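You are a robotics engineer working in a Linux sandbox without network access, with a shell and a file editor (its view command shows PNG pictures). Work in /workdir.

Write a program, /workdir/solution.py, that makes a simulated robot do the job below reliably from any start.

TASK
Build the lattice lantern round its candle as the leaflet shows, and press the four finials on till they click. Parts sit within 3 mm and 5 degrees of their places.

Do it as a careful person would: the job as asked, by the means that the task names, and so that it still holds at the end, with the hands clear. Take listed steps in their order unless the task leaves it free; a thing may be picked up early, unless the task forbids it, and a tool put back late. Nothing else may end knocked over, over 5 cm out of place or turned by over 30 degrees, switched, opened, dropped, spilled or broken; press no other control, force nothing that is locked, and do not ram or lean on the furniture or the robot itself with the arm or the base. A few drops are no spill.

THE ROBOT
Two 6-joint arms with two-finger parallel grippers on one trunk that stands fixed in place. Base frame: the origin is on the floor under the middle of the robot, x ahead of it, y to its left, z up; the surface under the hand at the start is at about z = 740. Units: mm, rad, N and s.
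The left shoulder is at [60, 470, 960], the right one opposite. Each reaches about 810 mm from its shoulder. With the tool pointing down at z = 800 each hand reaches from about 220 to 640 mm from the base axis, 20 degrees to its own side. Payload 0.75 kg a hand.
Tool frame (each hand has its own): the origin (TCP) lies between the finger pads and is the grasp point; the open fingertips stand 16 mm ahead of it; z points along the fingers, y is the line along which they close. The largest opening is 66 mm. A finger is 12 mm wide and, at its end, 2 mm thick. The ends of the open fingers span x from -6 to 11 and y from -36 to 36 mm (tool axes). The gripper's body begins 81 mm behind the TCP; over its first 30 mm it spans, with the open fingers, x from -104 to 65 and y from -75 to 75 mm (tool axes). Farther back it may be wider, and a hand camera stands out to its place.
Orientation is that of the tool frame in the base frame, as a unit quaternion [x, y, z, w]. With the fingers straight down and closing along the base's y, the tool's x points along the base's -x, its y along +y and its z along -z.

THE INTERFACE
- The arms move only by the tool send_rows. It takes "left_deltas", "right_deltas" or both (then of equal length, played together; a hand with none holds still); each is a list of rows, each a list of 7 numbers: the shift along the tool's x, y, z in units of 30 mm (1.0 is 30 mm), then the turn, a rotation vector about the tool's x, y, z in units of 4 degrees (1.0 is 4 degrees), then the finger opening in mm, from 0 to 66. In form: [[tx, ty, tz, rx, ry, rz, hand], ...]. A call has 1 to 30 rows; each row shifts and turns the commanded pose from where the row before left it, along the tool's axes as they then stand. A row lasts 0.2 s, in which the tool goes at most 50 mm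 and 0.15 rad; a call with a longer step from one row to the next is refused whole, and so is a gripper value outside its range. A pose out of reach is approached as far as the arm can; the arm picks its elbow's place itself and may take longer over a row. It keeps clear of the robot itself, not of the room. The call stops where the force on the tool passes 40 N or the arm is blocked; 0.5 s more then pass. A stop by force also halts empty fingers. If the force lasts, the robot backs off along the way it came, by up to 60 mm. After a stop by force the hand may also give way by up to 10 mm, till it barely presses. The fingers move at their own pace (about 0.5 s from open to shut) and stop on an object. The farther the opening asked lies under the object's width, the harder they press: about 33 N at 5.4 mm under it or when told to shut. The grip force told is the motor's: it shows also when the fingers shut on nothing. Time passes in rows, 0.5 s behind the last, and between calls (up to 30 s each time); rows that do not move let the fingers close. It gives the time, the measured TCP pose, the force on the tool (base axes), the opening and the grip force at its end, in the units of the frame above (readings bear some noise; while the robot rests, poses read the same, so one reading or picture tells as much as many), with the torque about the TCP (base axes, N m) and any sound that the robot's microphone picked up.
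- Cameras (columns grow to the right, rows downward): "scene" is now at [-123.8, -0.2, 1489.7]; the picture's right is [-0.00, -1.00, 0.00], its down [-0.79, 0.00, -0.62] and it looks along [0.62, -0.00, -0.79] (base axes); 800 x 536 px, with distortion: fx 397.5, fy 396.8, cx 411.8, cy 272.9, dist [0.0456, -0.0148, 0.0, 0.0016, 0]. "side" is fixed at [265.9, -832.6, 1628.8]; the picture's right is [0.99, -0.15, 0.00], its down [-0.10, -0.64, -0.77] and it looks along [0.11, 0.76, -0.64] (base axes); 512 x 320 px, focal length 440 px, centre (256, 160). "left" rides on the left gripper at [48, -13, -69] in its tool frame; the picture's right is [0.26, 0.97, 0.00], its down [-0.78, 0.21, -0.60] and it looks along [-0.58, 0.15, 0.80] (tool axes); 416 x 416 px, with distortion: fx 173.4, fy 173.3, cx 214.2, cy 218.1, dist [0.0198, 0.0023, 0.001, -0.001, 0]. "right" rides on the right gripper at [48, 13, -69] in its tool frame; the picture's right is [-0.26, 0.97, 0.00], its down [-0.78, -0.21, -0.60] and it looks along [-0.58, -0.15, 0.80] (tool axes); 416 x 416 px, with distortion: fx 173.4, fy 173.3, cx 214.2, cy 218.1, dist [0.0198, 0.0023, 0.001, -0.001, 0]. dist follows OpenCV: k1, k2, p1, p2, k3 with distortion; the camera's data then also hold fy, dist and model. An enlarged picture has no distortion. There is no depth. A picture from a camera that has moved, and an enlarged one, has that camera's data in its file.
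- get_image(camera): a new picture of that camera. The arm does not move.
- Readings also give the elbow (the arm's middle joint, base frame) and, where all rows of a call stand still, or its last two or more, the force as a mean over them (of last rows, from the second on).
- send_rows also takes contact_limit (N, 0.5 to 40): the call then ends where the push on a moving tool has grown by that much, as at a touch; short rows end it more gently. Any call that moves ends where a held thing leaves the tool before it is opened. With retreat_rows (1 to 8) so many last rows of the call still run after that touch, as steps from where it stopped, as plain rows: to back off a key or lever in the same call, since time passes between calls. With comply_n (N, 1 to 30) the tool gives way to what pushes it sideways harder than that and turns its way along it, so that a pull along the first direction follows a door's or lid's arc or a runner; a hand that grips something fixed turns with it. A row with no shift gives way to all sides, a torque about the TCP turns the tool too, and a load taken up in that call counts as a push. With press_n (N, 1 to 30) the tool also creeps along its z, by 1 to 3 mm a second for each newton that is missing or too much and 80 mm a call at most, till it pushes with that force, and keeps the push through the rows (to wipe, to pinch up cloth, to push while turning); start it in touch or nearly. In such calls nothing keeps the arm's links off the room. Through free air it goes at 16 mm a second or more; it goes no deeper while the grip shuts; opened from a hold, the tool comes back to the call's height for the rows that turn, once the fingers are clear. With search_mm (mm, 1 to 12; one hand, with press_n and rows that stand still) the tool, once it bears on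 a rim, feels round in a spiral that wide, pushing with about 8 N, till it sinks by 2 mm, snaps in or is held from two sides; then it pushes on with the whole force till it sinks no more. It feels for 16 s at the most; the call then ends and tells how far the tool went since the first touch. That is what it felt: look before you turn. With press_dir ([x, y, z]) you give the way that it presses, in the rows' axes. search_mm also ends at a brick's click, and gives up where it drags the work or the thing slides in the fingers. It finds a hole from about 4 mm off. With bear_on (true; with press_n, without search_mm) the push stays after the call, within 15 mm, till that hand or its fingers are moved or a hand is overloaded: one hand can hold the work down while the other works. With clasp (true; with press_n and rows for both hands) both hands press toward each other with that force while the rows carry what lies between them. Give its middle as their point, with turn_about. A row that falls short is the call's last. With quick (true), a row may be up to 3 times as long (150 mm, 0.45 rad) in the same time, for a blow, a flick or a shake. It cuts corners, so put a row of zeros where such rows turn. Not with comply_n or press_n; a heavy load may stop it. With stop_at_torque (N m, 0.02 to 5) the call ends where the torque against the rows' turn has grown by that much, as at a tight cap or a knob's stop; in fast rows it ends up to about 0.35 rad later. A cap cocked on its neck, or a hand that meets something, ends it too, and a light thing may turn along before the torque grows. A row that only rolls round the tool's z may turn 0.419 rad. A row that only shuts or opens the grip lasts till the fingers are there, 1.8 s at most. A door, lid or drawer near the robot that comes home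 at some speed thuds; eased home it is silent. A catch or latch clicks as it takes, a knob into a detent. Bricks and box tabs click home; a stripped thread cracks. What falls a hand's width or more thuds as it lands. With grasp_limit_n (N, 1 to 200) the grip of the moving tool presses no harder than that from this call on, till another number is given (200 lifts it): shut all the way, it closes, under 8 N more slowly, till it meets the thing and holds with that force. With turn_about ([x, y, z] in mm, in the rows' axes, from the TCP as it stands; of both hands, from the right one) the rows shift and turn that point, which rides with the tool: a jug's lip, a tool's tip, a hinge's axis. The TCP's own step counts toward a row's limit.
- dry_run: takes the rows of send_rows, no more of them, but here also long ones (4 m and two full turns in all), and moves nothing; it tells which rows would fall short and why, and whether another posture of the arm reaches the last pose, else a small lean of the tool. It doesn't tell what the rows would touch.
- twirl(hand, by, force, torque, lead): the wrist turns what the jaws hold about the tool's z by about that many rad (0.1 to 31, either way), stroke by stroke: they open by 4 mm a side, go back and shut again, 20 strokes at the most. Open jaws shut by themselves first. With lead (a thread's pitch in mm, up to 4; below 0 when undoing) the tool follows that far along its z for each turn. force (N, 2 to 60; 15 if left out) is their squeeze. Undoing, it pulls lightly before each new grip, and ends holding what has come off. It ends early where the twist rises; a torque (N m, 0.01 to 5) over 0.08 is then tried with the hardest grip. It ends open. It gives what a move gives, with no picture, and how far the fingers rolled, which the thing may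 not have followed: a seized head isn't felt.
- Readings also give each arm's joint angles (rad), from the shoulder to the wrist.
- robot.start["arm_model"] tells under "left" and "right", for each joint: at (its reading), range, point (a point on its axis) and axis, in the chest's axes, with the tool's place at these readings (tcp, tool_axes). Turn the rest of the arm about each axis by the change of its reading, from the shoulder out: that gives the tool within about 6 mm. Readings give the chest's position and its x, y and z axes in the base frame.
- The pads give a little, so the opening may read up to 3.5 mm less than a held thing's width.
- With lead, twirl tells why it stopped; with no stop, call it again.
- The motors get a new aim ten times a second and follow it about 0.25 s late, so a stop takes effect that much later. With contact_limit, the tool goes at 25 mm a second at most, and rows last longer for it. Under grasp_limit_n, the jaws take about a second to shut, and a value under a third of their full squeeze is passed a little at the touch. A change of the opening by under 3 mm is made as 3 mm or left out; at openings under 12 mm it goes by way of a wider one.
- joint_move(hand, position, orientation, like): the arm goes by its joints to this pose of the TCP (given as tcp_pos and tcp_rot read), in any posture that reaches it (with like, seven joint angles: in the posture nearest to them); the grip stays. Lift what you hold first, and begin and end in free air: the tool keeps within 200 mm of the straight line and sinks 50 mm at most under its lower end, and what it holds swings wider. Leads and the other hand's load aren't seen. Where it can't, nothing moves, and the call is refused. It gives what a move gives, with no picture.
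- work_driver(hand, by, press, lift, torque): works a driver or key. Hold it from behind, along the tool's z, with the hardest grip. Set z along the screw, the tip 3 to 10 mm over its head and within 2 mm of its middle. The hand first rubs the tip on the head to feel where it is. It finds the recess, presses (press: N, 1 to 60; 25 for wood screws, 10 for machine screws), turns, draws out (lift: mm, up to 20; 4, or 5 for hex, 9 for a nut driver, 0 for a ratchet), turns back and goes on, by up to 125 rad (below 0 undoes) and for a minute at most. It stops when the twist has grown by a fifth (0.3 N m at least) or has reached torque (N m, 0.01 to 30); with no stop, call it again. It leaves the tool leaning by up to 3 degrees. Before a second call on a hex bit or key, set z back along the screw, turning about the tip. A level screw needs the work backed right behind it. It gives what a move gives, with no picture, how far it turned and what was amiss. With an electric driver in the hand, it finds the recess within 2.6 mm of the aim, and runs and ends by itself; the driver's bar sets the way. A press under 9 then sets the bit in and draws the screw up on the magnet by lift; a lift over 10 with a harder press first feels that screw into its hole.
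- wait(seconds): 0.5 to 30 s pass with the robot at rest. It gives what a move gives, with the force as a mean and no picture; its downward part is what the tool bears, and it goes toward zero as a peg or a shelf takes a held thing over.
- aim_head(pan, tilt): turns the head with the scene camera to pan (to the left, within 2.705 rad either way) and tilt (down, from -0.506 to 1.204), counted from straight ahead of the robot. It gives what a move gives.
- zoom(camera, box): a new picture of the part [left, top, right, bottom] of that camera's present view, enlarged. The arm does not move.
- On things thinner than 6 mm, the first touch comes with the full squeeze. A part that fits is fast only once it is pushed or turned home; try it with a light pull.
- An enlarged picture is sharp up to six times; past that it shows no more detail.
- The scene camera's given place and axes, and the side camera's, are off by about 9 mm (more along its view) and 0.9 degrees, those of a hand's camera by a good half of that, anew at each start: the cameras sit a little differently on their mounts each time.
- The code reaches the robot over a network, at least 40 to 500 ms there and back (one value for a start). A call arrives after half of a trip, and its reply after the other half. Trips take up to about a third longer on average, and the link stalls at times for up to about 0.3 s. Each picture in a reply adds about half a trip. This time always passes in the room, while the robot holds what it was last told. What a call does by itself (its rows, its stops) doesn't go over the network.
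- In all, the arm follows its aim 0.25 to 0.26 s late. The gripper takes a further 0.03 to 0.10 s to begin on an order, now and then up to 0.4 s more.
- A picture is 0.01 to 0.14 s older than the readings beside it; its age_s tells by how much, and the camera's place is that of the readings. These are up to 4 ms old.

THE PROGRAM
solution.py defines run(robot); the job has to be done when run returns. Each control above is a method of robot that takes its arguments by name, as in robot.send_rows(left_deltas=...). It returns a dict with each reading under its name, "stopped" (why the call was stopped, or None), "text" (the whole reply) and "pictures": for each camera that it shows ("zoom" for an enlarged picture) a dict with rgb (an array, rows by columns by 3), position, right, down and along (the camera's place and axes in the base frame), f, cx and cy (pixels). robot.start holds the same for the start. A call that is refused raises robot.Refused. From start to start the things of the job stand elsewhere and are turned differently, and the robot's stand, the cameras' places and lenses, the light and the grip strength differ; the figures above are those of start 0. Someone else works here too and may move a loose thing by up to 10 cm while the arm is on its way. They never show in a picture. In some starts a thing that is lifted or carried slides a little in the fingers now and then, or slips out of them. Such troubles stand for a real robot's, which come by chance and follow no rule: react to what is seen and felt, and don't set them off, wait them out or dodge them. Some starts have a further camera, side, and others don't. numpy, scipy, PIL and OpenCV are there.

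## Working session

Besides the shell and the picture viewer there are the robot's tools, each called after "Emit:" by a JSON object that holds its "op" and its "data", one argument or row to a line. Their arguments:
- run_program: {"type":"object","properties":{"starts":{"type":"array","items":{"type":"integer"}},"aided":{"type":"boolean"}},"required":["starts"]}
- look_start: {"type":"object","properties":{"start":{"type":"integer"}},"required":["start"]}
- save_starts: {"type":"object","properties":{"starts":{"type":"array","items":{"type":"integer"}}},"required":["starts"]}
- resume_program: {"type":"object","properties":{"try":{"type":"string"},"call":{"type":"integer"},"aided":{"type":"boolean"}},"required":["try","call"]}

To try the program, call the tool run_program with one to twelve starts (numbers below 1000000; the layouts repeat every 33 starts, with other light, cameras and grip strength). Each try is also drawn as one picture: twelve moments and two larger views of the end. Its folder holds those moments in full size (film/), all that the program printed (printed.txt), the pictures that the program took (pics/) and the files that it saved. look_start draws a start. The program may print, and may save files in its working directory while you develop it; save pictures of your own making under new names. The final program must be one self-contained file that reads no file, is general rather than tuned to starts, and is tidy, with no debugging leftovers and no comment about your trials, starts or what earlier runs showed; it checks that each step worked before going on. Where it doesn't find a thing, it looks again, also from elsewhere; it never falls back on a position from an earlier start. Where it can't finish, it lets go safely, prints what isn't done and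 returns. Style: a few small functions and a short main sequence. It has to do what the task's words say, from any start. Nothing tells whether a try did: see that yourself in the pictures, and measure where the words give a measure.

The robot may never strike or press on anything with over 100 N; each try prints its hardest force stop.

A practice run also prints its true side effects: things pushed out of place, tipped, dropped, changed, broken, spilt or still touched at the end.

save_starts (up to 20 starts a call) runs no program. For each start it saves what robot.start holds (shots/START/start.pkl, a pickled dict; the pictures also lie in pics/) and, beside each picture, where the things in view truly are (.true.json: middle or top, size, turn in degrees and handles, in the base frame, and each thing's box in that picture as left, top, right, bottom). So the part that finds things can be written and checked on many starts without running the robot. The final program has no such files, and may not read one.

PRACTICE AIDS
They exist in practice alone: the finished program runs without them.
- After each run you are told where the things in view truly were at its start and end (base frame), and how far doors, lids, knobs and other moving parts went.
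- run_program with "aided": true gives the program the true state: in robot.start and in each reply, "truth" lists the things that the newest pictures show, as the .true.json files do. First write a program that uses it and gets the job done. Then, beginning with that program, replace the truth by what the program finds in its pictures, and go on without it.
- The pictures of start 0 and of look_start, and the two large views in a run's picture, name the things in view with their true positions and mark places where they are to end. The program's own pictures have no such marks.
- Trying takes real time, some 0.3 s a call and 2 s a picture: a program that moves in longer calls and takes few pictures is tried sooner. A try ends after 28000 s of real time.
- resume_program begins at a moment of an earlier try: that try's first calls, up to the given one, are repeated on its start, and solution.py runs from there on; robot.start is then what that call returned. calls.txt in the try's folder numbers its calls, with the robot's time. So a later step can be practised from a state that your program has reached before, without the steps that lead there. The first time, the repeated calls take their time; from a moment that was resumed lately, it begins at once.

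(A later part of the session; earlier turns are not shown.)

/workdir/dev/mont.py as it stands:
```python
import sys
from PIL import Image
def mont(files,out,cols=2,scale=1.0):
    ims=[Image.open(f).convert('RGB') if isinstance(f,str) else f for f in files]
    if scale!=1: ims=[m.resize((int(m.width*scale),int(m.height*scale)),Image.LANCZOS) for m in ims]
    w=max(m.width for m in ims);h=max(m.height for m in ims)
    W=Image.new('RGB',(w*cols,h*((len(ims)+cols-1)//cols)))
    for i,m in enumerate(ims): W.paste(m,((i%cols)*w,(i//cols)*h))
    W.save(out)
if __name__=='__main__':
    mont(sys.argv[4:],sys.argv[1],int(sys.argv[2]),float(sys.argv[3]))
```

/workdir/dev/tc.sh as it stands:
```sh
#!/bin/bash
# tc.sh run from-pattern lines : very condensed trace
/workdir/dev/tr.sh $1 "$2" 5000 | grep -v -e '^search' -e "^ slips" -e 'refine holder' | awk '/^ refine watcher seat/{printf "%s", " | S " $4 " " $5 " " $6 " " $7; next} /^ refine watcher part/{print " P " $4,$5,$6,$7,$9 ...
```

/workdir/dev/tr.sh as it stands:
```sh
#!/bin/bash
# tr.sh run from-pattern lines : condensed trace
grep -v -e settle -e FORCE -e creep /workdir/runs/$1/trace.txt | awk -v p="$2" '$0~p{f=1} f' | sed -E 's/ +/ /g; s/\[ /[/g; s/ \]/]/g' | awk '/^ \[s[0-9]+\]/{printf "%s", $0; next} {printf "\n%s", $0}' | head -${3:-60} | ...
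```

View /workdir/pics/a.png

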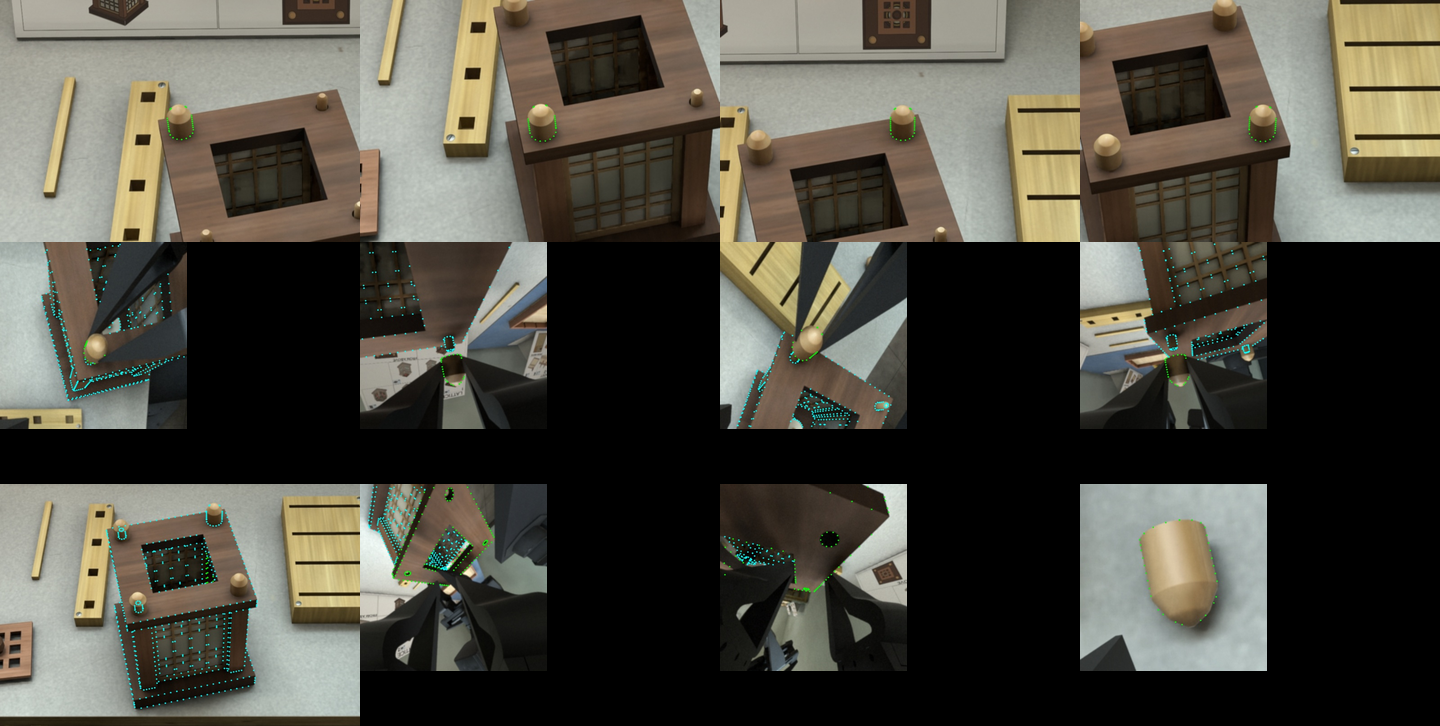

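```bash
cd /workdir; grep -n -e plan -e PRINT -e TROUBLE -e HEARD runs/024_start66/trace.txt | cut -c1-150; echo;  grep -n -e plan -e PRINT -e TROUBLE -e HEARD runs/024_start73/trace.txt | cut -c1-150 | head -30
```

```text
54:plan socket 2.0 0 2 0.0 left 10.0
75:plan finial 3.47 0 16 1.01 left 70.0
91:plan finial 3.98 0 34 1.52 left 60.0
123:plan socket 0.32 0 0 0.32 left 0.0
159:plan candle 0.1 0 0 0.1 left 20.0
197:plan post 0.07 0 0 0.02 left 15.0
240:plan post 0.05 0 0 0.0 left 10.0
284:plan post 0.05 0 1 0.0 left 10.0
498:plan post 0.05 0 0 0.05 left 20.0
575:plan pane 9.01 0 1 1.93 left 35.0
636:plan pane 7.07 2 0 5.07 right 63.0
1163:TROUBLE the pane does not go in 3.8
1204:PRINT Moving the pane: the pane does not go in.
1210:plan pane 7.1 2 0 5.08 right 63.0
1715:TROUBLE the pane does not go in 3.8
2082:PRINT Moving the pane: the pane does not go in.
2089:plan pane 2.03 1 2 1.51 right 42.0
2152:plan pane 0.52 0 1 0.52 right 35.0
2260:PRINT Stopped: a pane was not found. Not done: pane, crown, finial, grille.

53:plan socket 2.0 0 4 0.0 left 10.0
95:plan socket 0.36 0 0 0.36 left 10.0
148:plan candle 0.0 0 0 0.0 left 10.0
196:plan post 0.0 0 0 0.0 left 10.0
249:plan post 0.0 0 0 0.0 left 10.0
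298:plan post 0.0 0 0 0.0 left 10.0
347:plan post 0.0 0 0 0.0 left 10.0
395:plan pane 2.03 0 2 0.35 left 28.0
453:plan pane 1.68 0 2 0.23 right 28.0
572:plan pane 1.47 1 1 0.9 right 42.0
629:plan pane 0.57 0 0 0.57 right 42.0
747:plan crown 0.0 0 0 0.0 left 10.0
800:plan finial 55.29 1 3 1.07 right 50.0
835:HEARD  snap
844:plan finial 54.22 0 0 1.12 right 60.0
868:HEARD  snap
877:plan finial 53.1 0 1 2.1 right 80.0
899:HEARD  snap
906:plan finial 51 0 0 inf left 20.0
925:plan finial 1.1 0 0 1.1 right 60.0
945:TROUBLE the right hand is held back 16.4
951:PRINT Moving the finial: the right hand is held back.
957:plan finial 1.12 0 0 1.12 right 60.0
979:TROUBLE the right hand is held back 16.4
980:PRINT Moving the finial: the right hand is held back.
987:plan finial 51 0 0 inf left 20.0
1004:plan finial 1.19 0 0 1.19 right 70.0
1025:TROUBLE the right hand is held back 16.8
1031:PRINT Moving the finial: the right hand is held back.
1037:plan finial 1.22 0 0 1.22 right 70.0
```

View /workdir/runs/024_start66/film.png

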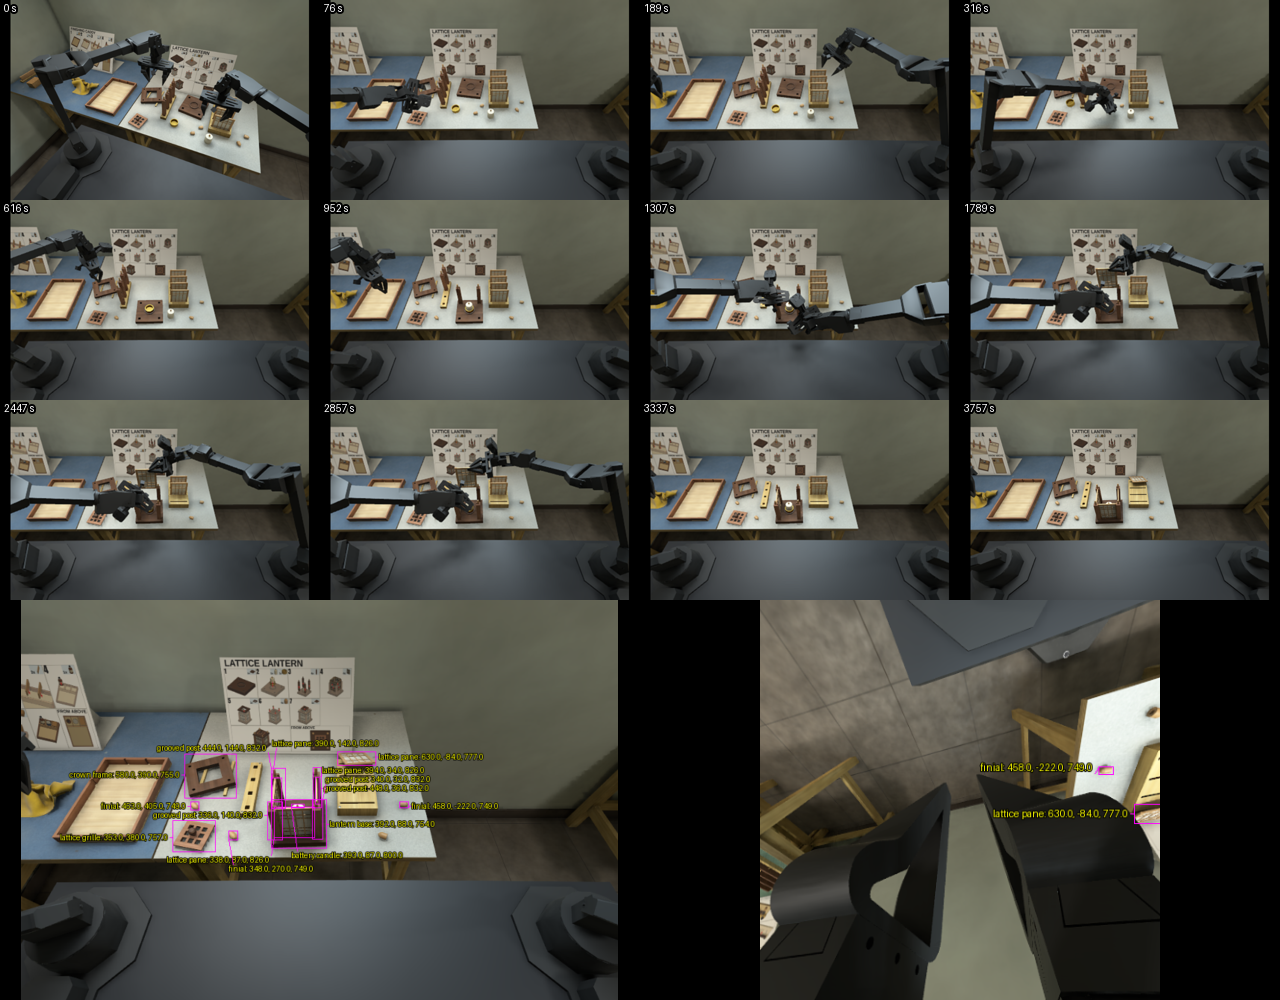

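```bash
cd /workdir; dev/tr.sh 024_start66 "plan pane 7.07" 90; grep -n site runs/024_start66/trace.txt
```

```text
plan pane 7.07 2 0 5.07 right 63.0
sight pane 0.53 [0.28 0.59 1.66 0.13 -0. 0.21] [s097]
grasp 3.8 [0.52 0.54 0.32 -0.09 -0.06 -0.16]
watch 80 [-126.09 0.6 145.46] [1.19 0.19 1.83 -0.9 1.01 -2.14]
 refine watcher seat 0.62 [0.58 0.03 0.14 0.02 0.11 0.14]
 refine watcher part 0.65 [-1.54 -1.24 -0.57 0.23 -0.55 -0.19]
 refine holder seat 0.77 [-0.25 0.03 0.18 0.01 0.01 0.02]
 refine holder part 0.43 [-0.33 0.07 0.75 0.12 -0.11 0.11] [s098] [s099]
 slips [0.1 -1.2 -0.3 0. 0. 0.] [-1.6 0.1 0. 0.3 -0.5 -0.1] [-0.5 -1.3 -0.4 0. -0.1 -0.1]
over [0.99 0.27 133.13 0.05 -0.23 0.01]
down 123 [1.16 -0.2 123.89 -0.04 -0.26 0.03] [0.0, 0.5, 0.9]
 refine watcher seat 0.59 [0.13 -0.15 0.63 0.05 0.09 -0.05]
 refine watcher part 0.68 [0.08 0.06 0.32 0.02 0.09 -0.01]
 refine holder seat 0.69 [0.12 0.37 -0.11 0.08 -0.01 0.02]
 refine holder part 0.45 [-0.02 0.02 0.3 0.02 -0.05 0.11] [s100] [s101]
 slips [0.3 -1. -0.3 0.1 0.1 -0.1] [-1.3 0. 0.2 0.4 -0.5 -0.1] [-0.4 -0.9 -1.1 0. -0.1 -0.1]
entered [0.23 -0.86 123.38 -0.18 -0.19 0.12]
down 98 [1.07 0.69 99.24 -0.03 -0.05 -0.11] [1.2, -0.1, 1.2]
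down 74 [0.69 0.9 75.37 0.19 -0.17 0.1] [-0.2, 0.1, 1.2]
down 49 [2.21 -0.21 48.53 -0.11 -0.16 -0.26] [-0.4, 0.1, 1.3]
down 25 [1.06 1.25 24.61 0.19 0.01 -0.23] [-1.9, -0.3, 1.3]
down 0 [2.73 2.42 7.57 0.43 -0.2 -0.15] [-0.4, -2.1, 5.8]
 refine watcher seat 0.52 [-0.6 -0.42 0.11 -0.04 -0.09 0.22]
 refine watcher part 0.68 [0.29 -0.22 -0.42 0.15 0.55 -0.]
 refine holder seat 0.71 [0.09 0.52 -0.02 0.02 -0.01 -0.06]
 refine holder part 0.45 [-0.19 0.07 0.49 0.06 -0.1 0.09] [s102] [s103]
 slips [-0.6 -1.2 -0.5 0.1 -0. 0.1] [-1.2 0.1 0.2 0.7 0.1 -0.1] [-0.7 -0.7 -1.3 0.1 -0.1 -0.2]
over [0.45 -0.15 132.82 0.03 0.07 -0.2]
down 123 [-0.28 -0.82 122.15 -0.2 0.03 0.11] [0.0, -1.7, 0.7]
 refine watcher seat 0.51 [0.42 -0.12 0.2 0.06 0.11 -0.11]
 refine watcher part 0.69 [-0.05 -0.1 0.48 -0.03 0.08 0.]
 refine holder seat 0.7 [-0.27 -0.8 0.01 0.07 0.01 0.21]
 refine holder part 0.46 [-0.09 -0.01 -0.19 0.09 0.03 -0.05] [s104] [s105]
 slips [0.1 -1.9 -0.1 0. 0.1 0.3] [-1.2 0.1 0.4 0.5 0.2 0.] [-0.5 -1.3 -1.2 -0. -0.1 0.1]
entered [-0.51 -0.92 121.25 -0.42 0.19 0.08]
down 98 [0.43 0.56 99.46 -0.04 -0.22 0.17] [0.2, 0.3, 1.2]
down 74 [1.15 -0.51 71.85 -0.03 -0.2 -0.21] [1.3, 0.4, 1.5]
down 49 [1.48 -1.16 48.15 -0.25 -0.04 -0.13] [-0.3, -0.8, 1.2]
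down 25 [1.78 1.18 25.28 0.04 -0.4 -0.02] [0.9, 0.5, 1.1]
down 0 [3.28 2.02 7.84 0.59 -0.4 -0.21] [-1.4, -1.9, 4.6]
 refine watcher seat 0.6 [-0.38 0.12 0.02 -0.09 -0.1 0.02]
 refine watcher part 0.66 [0.05 -0.03 -0.18 0.04 0.2 -0.03]
 refine holder seat 0.78 [0.13 0.62 -0.11 0.03 -0.02 -0.09]
 refine holder part 0.41 [-0.17 0.05 0.33 0.13 -0.11 -0.] [s106] [s107]
 slips [0.2 -1.3 -0. 0. 0. 0.2] [-1.1 -0.1 -0.5 0.4 0.2 -0.2] [0. -0.8 -1.1 0.1 -0. 0.]
over [0.15 -0.35 131.22 -0.07 0.06 -0.03]
down 123 [0.73 -1.2 122.44 -0.17 -0.03 -0.31] [1.2, 0.6, 1.5]
 refine watcher seat 0.52 [0.02 -0.05 -0.02 0.02 -0.04 -0.01]
 refine watcher part 0.67 [0.07 -0.1 0.28 0. 0.07 -0.01]
 refine holder seat 0.74 [-0.14 0.09 0.04 -0.01 0.01 -0.03]
 refine holder part 0.45 [-0.19 0.15 0.6 0.14 -0.09 0.17] [s108] [s109]
 slips [-0.2 -1.5 -0.2 0. 0. 0.1] [-1.2 0.1 0.2 0.6 0.3 -0.1] [-0.4 -0.9 -1.2 0. -0.1 -0.1]
entered [-0.39 -1.56 122.16 -0.27 0.13 -0.26]
down 98 [0.94 -0.08 99.1 0.02 -0.24 -0.05] [0.1, 1.1, 0.0]
down 74 [1.89 -0.69 74.97 -0.14 -0.23 -0.31] [0.2, -0.3, 0.6]
down 49 [0.76 -0.96 50.25 0. -0.08 -0.39] [1.6, 0.4, 0.9]
down 25 [0.65 -1.5 23.66 -0.24 -0.26 0.01] [-1.8, -1.2, 0.9]
down 0 [2.48 1.88 7.72 0.49 -0.46 -0.16] [-0.2, -1.6, 4.7]
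 refine watcher seat 0.54 [-0.1 -0.02 0.07 -0.01 0.02 0.05]
 refine watcher part 0.68 [0.23 -0.18 -0.23 0.06 0.31 0.01]
 refine holder seat 0.71 [0.03 0.2 0.03 0.03 -0.01 0.02]
 refine holder part 0.43 [0.01 0.09 0.12 -0. -0.01 0.12] [s110] [s111]
 slips [-0.5 -1.6 -0.2 0. 0. 0.1] [-1. 0.1 0.2 0.6 0.6 -0.] [-0.6 -1. -1.4 0.1 -0.1 -0.1]
over [0.33 -0.39 131.21 -0.05 0.01 -0.12]
down 123 [0.63 -1.15 123.63 -0.18 -0.19 -0.12] [-0.3, -0.7, 0.8]
 refine watcher seat 0.53 [-0.09 -0.04 -0.12 0.02 -0.05 0.04]
 refine watcher part 0.69 [0.13 0.1 0.51 -0.07 0.05 -0.03]
 refine holder seat 0.75 [-0.17 0.07 0.06 0.03 0.01 0.01]
 refine holder part 0.43 [-0.1 0.05 -0.13 0.06 0.03 0.02] [s112] [s113]
 slips [-0.5 -1.4 -0. 0. -0. 0.1] [-1.1 0.1 0.4 0.6 0.6 -0.] [-0.5 -0.8 -1. 0. -0. -0.1]
entered [-0.24 -1.66 123.27 -0.25 -0.11 -0.08]
down 98 [-0.25 0.15 99.8 0.14 -0.02 -0.13] [0.8, 0.6, 2.0]
down 74 [0.54 -0.94 74.26 -0.13 -0.15 -0.04] [-0.7, 0.4, 1.0]
down 49 [0.32 0.09 50.13 0.13 -0.02 -0.03] [0.8, 0.3, 1.3]
down 25 [0.56 -0.34 25.84 -0.08 -0.1 0.1] [0.9, -0.3, 1.5]
down 0 [2.02 2.51 7.84 0.72 -0.35 -0.17] [-0.1, -1.9, 5.3]
 refine watcher seat 0.52 [-0.12 -0.08 -0.04 -0.01 0.05 0.08]
 refine watcher part 0.64 [-0.02 -0.23 -0.35 0.04 0.44 -0.06]
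 refine holder seat 0.74 [0.34 0.54 -0.31 0.03 -0.04 -0.06]
 refine holder part 0.44 [0.09 0.12 0.05 -0.02 -0. 0.26] [s114] [s115]
 slips [-0.4 -1.4 -0.5 0.1 -0. 0.1] [-0.9 0.1 0. 0.7 1. 0.] [-0.3 -0.7 -1.5 0.1 -0.1 -0.3]
over [-0.3 -0.15 132.48 0.03 -0.11 0.04]
down 123 [0.79 -0.44 124.27 -0.08 -0.17 -0.14] [0.5, 0.6, 0.4]
 refine watcher seat 0.56 [0.25 -0.14 0.23 0.05 0.06 -0.08]
 refine watcher part 0.69 [-0.03 -0.07 0.63 -0.02 0.15 -0.02]
 refine holder seat 0.7 [0.03 0.25 -0.01 0.02 -0.01 -0.01]
 refine holder part 0.47 [-0.04 0.08 -0.11 -0.11 0.01 0.08] [s116] [s117]
 slips [0. -1.3 -0.4 0.1 0. -0.] [-1. 0.1 0.3 0.6 1.1 -0.] [-0.1 -0.6 -1.6 0. -0.1 -0.2]
entered [0.14 -0.88 123.74 -0.25 -0.1 0.14]

53:site 8.19 [375.    84.03] 0.0 0.71
74:site 7.49 [375.    84.03] 0.0 0.71
90:site 6.79 [375.    84.03] 0.0 0.71
106:site 6.09 [375.    84.03] 0.0 0.71
```

```bash
cd /workdir; sed -n 1715,1790p runs/024_start66/trace.txt | grep -v -e settle -e creep | sed -E 's/ +/ /g; s/\[ /[/g; s/ \]/]/g' | cut -c1-130; echo ....; sed -n 2040,2088p runs/024_start66/trace.txt | grep -v -e settle -e creep | sed -E 's/ +/ /g; s/\[ /[/g; s/ \]/]/g' | cut -c1-130
```

```text
TROUBLE the pane does not go in 3.8
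watch 80 [-95.78 139.23 125.12] [0.58 0.84 1.14 0.94 0.54 0.17]
 refine watcher seat 0.5 [1.31 0.98 -1.83 0.08 0.16 0.43]
 refine watcher part 0.63 [1.83 -0.31 -0.8 0.19 3.13 -0.13]
 refine holder seat 0.56 [0.31 -0.97 1.47 0. -0.06 0.06]
 refine holder part 0.45 [-0.02 0.06 0.43 0.17 -0.16 0.04]
 [s247]
 [s248]
 slips [0.5 -0.5 1.2 -0. -0. 0.4] [-0. 0.2 0.1 0.4 20.4 0.2] [-0.6 -1.4 2.5 -0.2 -0. -0.]
over [-0.52 0.14 34.63 0.09 0.11 0.06]
down 23 [2.06 0.88 28.83 0.22 -0.46 0.1] [-5.1, -1.1, 1.7]
 refine watcher seat 0.5 [0.14 0.17 -0.28 -0.01 0.03 0.06]
 refine watcher part 0.69 [0.1 -0.52 0.34 0.15 -0.19 0.06]
 refine holder seat 0.56 [0.16 -0.49 0.58 0.01 0.06 0.05]
 refine holder part 0.46 [0.14 0.03 0.19 0.17 -0.04 -0.04]
 [s249]
 [s250]
 slips [0.8 -1.2 1.6 -0. -0. 0.5] [0.1 0.2 -0.2 0.5 20.1 0.3] [-0.2 -2.1 2.8 -0.2 0. 0.]
 FORCE [5.6, 1.3, -1.9]
over [0.52 0.59 34.11 0.26 -0.14 -0.11]
down 23 [1.72 0.76 29.14 0.27 -0.6 0.04] [-5.4, -2.1, 2.8]
 refine watcher seat 0.51 [-0. 0.11 -0.23 0.01 0.03 0.04]
 refine watcher part 0.68 [-0.07 -0.1 -0.32 0.05 -0.05 -0.02]
 refine holder seat 0.52 [-0.1 0.02 -0.07 0. 0.04 -0.02]
 refine holder part 0.44 [0.01 0.01 0.17 0.13 -0.06 -0.1]
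 [s251]
 [s252]
 slips [0.5 -1.1 1.4 0. -0. 0.5] [0.1 0.1 -0.1 0.6 20. 0.2] [-0.4 -1.9 2.6 -0.1 0. 0.]
 FORCE [-6.5, -2.5, 0.2]
 FORCE [8.5, 1.6, -2.8]
over [0.06 -0.57 31.85 -0.09 -0.04 -0.22]
down 23 [2.28 1.47 26.45 0.62 -0.45 -0.05] [-5.6, -2.5, 1.9]
 refine watcher seat 0.51 [0.1 0.11 -0.22 -0.01 0.03 0.02]
 refine watcher part 0.64 [0.48 0.45 0.12 0.22 0.29 0.13]
 refine holder seat 0.49 [0.24 -0.08 0.6 -0.14 0.39 0.13]
 refine holder part 0.48 [0.08 0.09 0.27 0.26 -0.09 0.05]
 [s253]
 [s254]
 slips [0.9 -0.7 1.9 -0.1 0.1 0.5] [-0. 0.2 -0.4 0.7 20.2 0.4] [-0. -1.6 3.1 -0.3 0. -0.]
entered [0.95 0.4 25.44 0.19 -0.43 -0.19]
down 0 [1.73 1.17 23.32 0.37 -0.82 -0.17] [-2.0, -0.1, 2.4]
 refine watcher seat 0.46 [0.16 0.05 -0.39 -0.04 0.07 -0.05]
 refine watcher part 0.55 [4. -0.4 1.28 -0.36 3.79 -0.26]
 refine holder seat 0.68 [-0.28 0.93 -0.98 -0.11 0.09 -0.1]
 refine holder part 0.47 [1.95 -0.13 0.83 -0.11 -0.09 -0.03]
 [s255]
 [s256]
 slips [0.1 -0.4 1.3 -0.2 0.1 0.3] [4.4 -0. 1.9 0.4 23.8 0.1] [-0.8 -1.2 2.5 -0.3 0.1 -0.2]
 FORCE [-6.7, -1.5, 1.4]
 FORCE [-6.3, -2.5, 3.4]
 FORCE [-5.9, -2.2, 3.0]
....
 refine watcher seat 0.5 [0.15 0.11 -0.27 0.04 -0.05 0.05]
 refine watcher part 0.67 [0.97 -0.72 -0.46 0.47 1.01 0.01]
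 refine holder seat 0.65 [-0.08 0.58 0.23 -0.09 0.05 -0.01]
 refine holder part 0.47 [-0.05 0.06 0.26 -0.16 -0.17 0.11]
 [s287]
 [s288]
 slips [-0.3 0.2 1.5 -0.1 0.1 0.4] [4.9 0. 3. 0.5 23.5 -0.] [-1.1 -0.7 2.5 -0.3 0.2 -0.1]
 FORCE [-6.2, -1.9, 2.7]
 FORCE [-6.4, -1.4, 2.5]
 FORCE [-6.2, -1.7, 2.3]
over [0.88 0.05 31.71 -0.16 0.11 -0.16]
down 23 [1.34 -0.58 25.28 -0.01 -0.38 -0.36] [-0.4, 0.4, 1.1]
 refine watcher seat 0.5 [0.16 0.07 -0.27 0.05 0.01 -0.01]
 refine watcher part 0.62 [0.07 -0.23 -0.1 -0.06 -0.13 0.14]
 refine holder seat 0.47 [0.23 0.31 0.12 -0.08 0.05 -0.15]
 refine holder part 0.5 [0.35 -0.07 0.23 -0.01 -0.13 -0.06]
 [s289]
 [s290]
 slips [0.1 0.6 1.6 -0.1 0. 0.3] [4.8 -0. 2.9 0.4 23.3 -0.] [-0.6 -0.3 2.5 -0.3 0.2 -0.2]
entered [0.21 -0.37 24.99 0.15 -0.26 -0.02]
down 0 [0.93 0.46 18.58 0.14 -1.02 -0.31] [0.2, -0.9, -0.1]
 refine watcher seat 0.53 [0.1 0.14 -0.11 0.09 0.03 0.01]
 refine watcher part 0.63 [0.56 -1.37 -1.12 0.67 0.42 -0.6]
 refine holder seat 0.81 [-0.13 0.44 -0.03 -0.08 0.02 -0.04]
 refine holder part 0.52 [0.48 -0.01 0.47 -0.12 -0.21 0.14]
 [s291]
 [s292]
 slips [-0.5 -0.5 1.2 -0.1 0.1 0.4] [5. -0. 2.9 0.5 23.3 -0.4] [-1.2 -1.3 2.1 -0.3 0.2 -0.1]
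 FORCE [-6.2, -2.5, 1.0]
PRINT Moving the pane: the pane does not go in.
refit True post 0.65 [-0.03 0.72 0.1 -0. -0.02 0.3]
 [s293]
refit True pane 0.12 [-4.07 -2.12 -0.48 0.07 -0.09 0.1]
 [s294]
search pane [509.8 371.41 742.86] 0.31 0.26
CHECKPOINT 1308 ['pos', 'pos', 'pos', 'pos', 'pan', 'bas', 'soc', 'can']
```

```bash
cd /workdir; dev/tr.sh 024_start73 "plan candle" 45; dev/tc.sh 024_start73 "plan post" 400 | grep -n -e refit -e plan | head -40
```

```text
plan candle 0.0 0 0 0.0 left 10.0
sight candle 0.52 [-0.8 -0.65 -0.26 -0.03 0.01 0.] [s020]
grasp 35.3 [-0.14 -0.5 -0.3 0.1 -0.06 -0.16]
watch 80 [-131.81 -28.49 179.58] [1.51 0.71 1.24 -0.74 1.14 -1.53]
 refine watcher seat 0.83 [-0.63 -0.51 -0.21 0.1 0.11 0.09]
 refine watcher part 0.49 [-0.18 -0.26 0.57 -0.46 -1.37 0.08]
 refine holder seat 0.78 [0.59 0.9 0.8 0.21 -0.06 -0.04]
 refine holder part 0.73 [0.06 -0.05 -0.05 -0.21 0.5 0.06] [s021] [s022]
 slips [0.3 0.4 0.8 0.2 0. 0.1] [0.3 -0.2 0.2 -0.2 -0.8 0.] [0.9 0.8 1. 0.2 -0.1 -0.]
over [0.45 0.04 22.96 -0.06 -0.17 0.32]
down 12 [0.52 -0.66 12.65 -0.16 -0.07 0.15] [1.0, -1.1, -0.6]
down 0 [0.42 -0.76 0.65 -0.22 -0.02 0.41] [0.3, -0.5, -0.1]
pressed 4 [0.52 -0.51 0.22 -0.24 -0.14 0.36] [0.9, -0.7, 7.7]
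 refine watcher seat 0.79 [-0.21 -0.03 0.15 0.09 0.14 -0.02]
 refine watcher part 0.35 [0.36 0.16 0.11 -0.05 0.07 0.01]
 refine holder seat 0.77 [0.11 -0.08 0.36 0.1 -0.04 -0.01]
 refine holder part 0.82 [0.22 -0.06 -0.11 -0.16 0.43 0.03] [s023] [s024]
 slips [0.2 0.3 1.1 0.2 0. 0.1] [0.4 -0.1 0.2 -0.3 -0.4 0.] [1. 0.8 1.1 0.1 -0.1 -0.]
seen [0.04 -0.41 0.35 -0.26 0.23 0.57]
refit True base 0.75 [-0.01 0.05 0.03 -0.02 0. 0.] [s025]
refit True candle 0.8 [-0.01 0.26 0.89 0.07 -0.44 0.] [s026]
refit True finial 0.77 [0.02 -0.01 -0.01 -0. -0. -0.04] [s027]
search finial [574.05 406.42 749.37] 0.14 0.19
search finial [543.36 331.35 749.34] 0.19 0.09
search finial [589.78 415.76 749.14] 0.47 0.04
search finial [522.05 315.52 749.48] 0.14 0.35
search finial [564.99 322.63 740.09] 0.07 0.32
search finial [568.08 410.52 739.65] 0.18 0.18
search finial [541.73 409.37 739.68] 0.15 0.19
search finial [550.49 325.25 739.97] 0.16 0.3
CHECKPOINT 214 ['bas', 'soc', 'can']
plan post 0.0 0 0 0.0 left 10.0
sight post 0.63 [-0.2 -0.23 0.07 0.14 0.07 0.12] [s028]
grasp 18.9 [0.67 -0.12 -0.77 0.11 0.16 -0.06]
watch 80 [107.45 -145.62 154.85] [0.73 0.49 1.57 0.84 1.08 -2.41]
 refine watcher seat 0.72 [0.58 -0.48 0.33 0.2 -0. 0.06]
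 refine watcher part 0.68 [0.08 0.01 0.22 -0.23 -0.94 0.07]
 refine holder seat 0.76 [-0.99 -0.21 1. -0.03 0.03 -0.02]
 refine holder part 0.73 [-0.8 -0.19 0.52 -0.23 0.29 0.16] [s029] [s030]
 slips [-0.4 -0.6 0.7 0. 0.1 0.1] [0. -0.1 -0.4 -0.2 -0.6 0.1] [-0.9 -0.1 0.4 -0.2 0.2 0.]
over [0.2 0.21 16.26 0.1 0.12 0.12]
down 8 [0.33 -0.87 10.36 -0.28 -0.05 0.42] [-0.6, 1.7, 1.1]
down 0 [0.77 -0.82 1.57 -0.09 -0.43 -0.19] [0.4, 0.6, 1.8]
pressed 4 [0.3 -0.67 0.9 -0.1 -0.24 -0.05] [-0.4, 0.6, 3.7]

2:plan post 0.0 0 0 0.0 left 10.0
11:refit True base 0.68 [0.05 0.07 0.04 -0.09 0.02 0.01] [s033]
12:refit True post 0.68 [0.1 0.17 0.15 0.36 -0.02 1.35] [s034]
13:refit True finial 0.77 [0.01 -0. -0.02 -0. -0. 0.02] [s035]
15:plan post 0.0 0 0 0.0 left 10.0
24:refit True post 0.67 [-0.01 -0.07 0.09 0.03 0.02 0.04] [s041]
25:refit True post 0.74 [-0.1 0.16 -0.73 0.07 0.35 0.38] [s042]
26:refit True finial 0.77 [0.02 -0. -0.01 -0. -0. 0.02] [s043]
28:plan post 0.0 0 0 0.0 left 10.0
36:refit True post 0.74 [0.08 0.07 -0.01 0.02 0. 0.05] [s049]
37:refit True post 0.86 [0.08 -0.06 -0.09 0.13 -0.18 -0.06] [s050]
38:refit True finial 0.76 [-0. -0. -0.02 -0. -0. -0.02] [s051]
40:plan post 0.0 0 0 0.0 left 10.0
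50:refit True post 0.76 [0.04 0.01 -0.06 0.03 0.01 -0.03] [s057]
51:refit True post 0.8 [0.14 0.1 0.01 0.1 -0.13 -0.41] [s058]
52:refit True finial 0.76 [0.02 -0.01 -0.01 -0. -0. 0.01] [s059]
54:plan pane 2.03 0 2 0.35 left 28.0
64:refit True post 0.7 [0.12 -0.02 -0.02 0.01 0.01 -0.16] [s067]
65:refit True pane 0.53 [-0.05 0.21 0.3 0.06 -0.87 -0.62] [s068]
66:refit True finial 0.76 [0.01 -0. -0.02 -0. -0. -0.04] [s069]
68:plan pane 1.68 0 2 0.23 right 28.0
82:refit True post 0.69 [0.11 0.15 -0. -0.02 0.03 0.04] [s085]
83:refit True pane 0.54 [0.13 0.45 1. 0.08 -0.38 0.03] [s086]
84:refit True finial 0.76 [0.01 -0.01 -0.02 -0. -0. -0.01] [s087]
86:plan pane 1.47 1 1 0.9 right 42.0
96:refit True post 0.6 [0.37 0.35 0.05 -0.02 0.03 0.11] [s095]
97:refit True pane 0.55 [0.08 0.24 0.11 -0.36 -0.22 -0.66] [s096]
98:refit True finial 0.77 [0.04 0. -0.01 -0. -0. -0.04] [s097]
100:plan pane 0.57 0 0 0.57 right 42.0
114:refit True post 0.61 [-0.1 0.08 -0.01 -0.02 -0.06 0.04] [s113]
115:refit True pane 0.57 [-0.03 0.22 -0.2 -0.19 0.05 -0.27] [s114]
116:refit True finial 0.78 [0. 0. -0.01 -0. -0. 0.08] [s115]
118:plan crown 0.0 0 0 0.0 left 10.0
128:refit True post 0.56 [0.16 -0.03 0.05 -0.01 0.04 -0.05] [s123]
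129:refit True crown 0.74 [-0.23 0.38 -0.77 0.05 -0.15 -0.06] [s124]
130:refit True finial 0.77 [0.01 -0.01 -0.01 -0. -0. -0.03] [s125]
132:plan finial 55.29 1 3 1.07 right 50.0
142:refit True post 0.61 [-0.31 -0.01 -0.16 -0.02 -0.08 0.04] [s131]
143:refit True finial 0.34 [0.09 -0.24 -0.37 0.08 0.02 -0.] [s132]
144:refit True finial 0.77 [0.01 -0. -0.01 -0. -0. 0.01] [s133]
```

```bash
cd /workdir; dev/tr.sh 024_start73 "plan finial 53.1" 100 | grep -v -e '^search' | sed -n 14,90p
```

```text
pressed 8 [0.12 0.08 1.05 0.18 -0.04 0.14] [-0.4, -0.7, 10.9]
HEARD snap
pressed 13 [0.66 -0.49 -0.05 0.11 0.04 0.09] [0.0, -1.2, 15.1]
refit True post 0.6 [0.1 -0.06 -0.09 0.02 0. -0.03] [s143]
refit True finial 0.42 [0.05 -0.07 0.03 -0.12 -0.18 0.] [s144]
CHECKPOINT 779 ['pos', 'pos', 'pos', 'pos', 'pan', 'pan', 'pan', 'pan', 'bas', 'cro', 'soc', 'can', 'fin']
plan finial 51 0 0 inf left 20.0
sight finial 0.63 [-0.45 -0.71 0.11 -0.04 0.01 0.68] [s145]
grasp 16.4 [-0. 0.62 0.6 -0.23 -0.03 -0.3]
 refine holder seat 0.0 [0. 0. 0. 0. 0. 0.]
 refine holder part 0.36 [2.98 0.31 2.28 -0.02 1.21 -0.01] [s146]
 slips [0. 0. 0. 0. 0. 0.] [0. 0. 0. 0. 0. 0.] [0. 0. 0. 0. 0. 0.]
refit True post 0.6 [0.08 0.03 -0.06 0. -0.01 -0.01] [s147]
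refit True finial 0.25 [7.41 -2.92 0.68 0.02 0.02 -1.14] [s148]
CHECKPOINT 801 ['pos', 'pos', 'pos', 'pos', 'pan', 'pan', 'pan', 'pan', 'bas', 'cro', 'soc', 'can', 'fin']
plan finial 1.1 0 0 1.1 right 60.0
sight finial 0.44 [-0.24 -0.13 -0.07 0.08 0.01 -0.07] [s149]
grasp 16.4 [-0.15 0.6 0.95 -0.19 0.26 -0.31]
watch 80 [31.48 43.77 177.66] [0.82 0.61 0.86 0.45 1.73 0.29]
 refine watcher seat 0.61 [-0.66 -0.27 0.72 0.15 -0.03 0.03]
 refine watcher part 0.69 [0.32 0.94 -0.33 -0.01 -0.05 -0.]
 refine holder seat 0.52 [0.95 0.81 -0.42 0.06 -0.05 0.25]
 refine holder part 0.54 [-0.62 0.81 0.53 -0.09 -0.32 0.05] [s150] [s151]
 slips [0.6 -0.3 -0.2 0.1 -0. 0.3] [0.7 0.5 1. -0.2 -0.2 0.1] [1.3 -0.1 -0.8 -0. 0. 0.2]
TROUBLE the right hand is held back 16.4
 refine holder seat 0.0 [0. -0. 0. 0. 0. -0.]
 refine holder part 0.43 [-0.37 0.62 0.3 -0.08 -2.06 0.05] [s152]
 slips [0. 0. 0. 0. 0. 0.] [0.1 0.4 1.8 -0.2 -1.8 0.1] [0. 0. 0. 0. 0. 0.]
PRINT Moving the finial: the right hand is held back.
refit True post 0.6 [0.47 -0.07 0.08 0.07 0.04 0.01] [s153]
refit True finial 0.71 [-1.73 -0.64 -0.13 0.02 0. -1.12] [s154]
CHECKPOINT 831 ['pos', 'pos', 'pos', 'pos', 'pan', 'pan', 'pan', 'pan', 'bas', 'cro', 'soc', 'can', 'fin']
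plan finial 1.12 0 0 1.12 right 60.0
sight finial 0.44 [-0.33 0.11 -0.07 0.07 0.01 0.96] [s155]
grasp 16.4 [0.25 0.11 0.81 0.02 0.04 -0.12]
watch 80 [33.96 42.6 176.93] [0.82 0.61 0.86 0.45 1.73 0.29]
 refine watcher seat 0.55 [-0.7 2.05 0.95 -0.67 0.21 -0.26]
 refine watcher part 0.81 [0.47 0.48 -0.63 0.01 -1.71 -0.02]
 refine holder seat 0.51 [1.05 1.36 -0.11 0.16 -0.11 -0.08]
 refine holder part 0.43 [-0.74 0.77 0.41 -0.05 0.13 0.02] [s156] [s157]
 slips [0.7 2.4 0.1 -0.1 -0. -0.3] [1.2 0.5 1.1 -0.2 -1.5 0.1] [1.5 0.3 -0.4 0.5 -0.2 0.]
TROUBLE the right hand is held back 16.4
PRINT Moving the finial: the right hand is held back.
refit True post 0.6 [0.6 7.79 0. -0.02 0. -1.57] [s158]
refit True finial 0.02 [0.1 1.14 -0.03 -0. -0. 0.08] [s159]
CHECKPOINT 860 ['pos', 'pos', 'pos', 'pos', 'pan', 'pan', 'pan', 'pan', 'bas', 'cro', 'soc', 'can', 'fin']
plan finial 51 0 0 inf left 20.0
sight finial 0.41 [0.67 -0.43 -0.73 -0.16 0.16 0.48] [s160]
grasp 21.7 [0.26 0.32 0.59 -0.29 0.09 -0.05]
 refine holder seat 0.0 [0. 0. -0. 0. 0. 0.]
 refine holder part 0.65 [0.14 0.84 0.37 0. -7.87 0.02] [s161]
 slips [0. 0. 0. 0. 0. 0.] [0. 0.5 0.5 -0.1 -6.8 0.] [0. 0. 0. 0. 0. 0.]
refit True post 0.6 [0.03 -0.02 -0.02 -0.01 -0. -0.03] [s162]
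refit True finial 0.68 [1.44 -2.69 0.19 0.02 -0.02 0.54] [s163]
CHECKPOINT 881 ['pos', 'pos', 'pos', 'pos', 'pan', 'pan', 'pan', 'pan', 'bas', 'cro', 'soc', 'can', 'fin']
plan finial 1.19 0 0 1.19 right 70.0
sight finial 0.6 [0.06 -0.24 -0.12 -0.21 0.2 0.18] [s164]
grasp 16.8 [0.17 0.01 -0.53 0.13 -0.22 0.13]
watch 80 [63.07 45.89 181.16] [0.73 0.65 0.84 0.57 1.8 0.44]
 refine watcher seat 0.46 [-0.88 0.15 0.41 0.13 0.08 0.05]
 refine watcher part 0.68 [0.07 1.2 -0.1 -0.01 -0.01 0.]
 refine holder seat 0.52 [0.68 1.07 -0.21 0.05 -0.07 0.22]
 refine holder part 0.6 [-0.55 0.43 0.34 -0.05 -2.35 0.08] [s165] [s166]
 slips [0. -0. -0.1 0.1 -0. 0.3] [0.5 0.4 0.3 -0.1 -3.1 0.1] [1. -0.4 -0.3 0.1 -0.1 0.3]
TROUBLE the right hand is held back 16.8
 refine holder seat 0.0 [0. -0. 0. 0. -0. -0.]
 refine holder part 0.4 [-0.47 0.55 1.57 -0.02 0.48 0.02] [s167]
 slips [0. 0. 0. 0. 0. 0.] [0. 0. 0. 0. 0. 0.] [0. 0. 0. 0. 0. 0.]
PRINT Moving the finial: the right hand is held back.
refit True post 0.59 [0.04 -0.03 -0.06 0.03 0.01 -0.03] [s168]
refit True finial 0.7 [-1.85 1.34 -0.21 -0. 0. 0.03] [s169]
CHECKPOINT 910 ['pos', 'pos', 'pos', 'pos', 'pan', 'pan', 'pan', 'pan', 'bas', 'cro', 'soc', 'can', 'fin']
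plan finial 1.22 0 0 1.22 right 70.0
sight finial 0.6 [0.17 0.14 0.07 0.04 -0.04 0.16] [s170]
grasp 16.8 [0.01 0.03 0.19 -0.18 -0.16 -0.26]
watch 80 [-2.13 21.36 184.63] [0.88 0.22 1.44 0.29 1.3 1.43]
 refine watcher seat 0.45 [0.22 0.82 0.6 0.16 0.17 0.11]
```

```bash
cd /workdir; r=runs/024_start73; python dev/mont.py pics/a.png 4 0.45 $r/s026_refit.jpg $r/s033_refit.jpg $r/s041_refit.jpg $r/s049_refit.jpg $r/s057_refit.jpg $r/s067_refit.jpg $r/s085_refit.jpg $r/s095_refit.jpg $r/s113_refit.jpg $r/s123_refit.jpg $r/s143_refit.jpg $r/s158_refit.jpg
```

```text
(no output)
```

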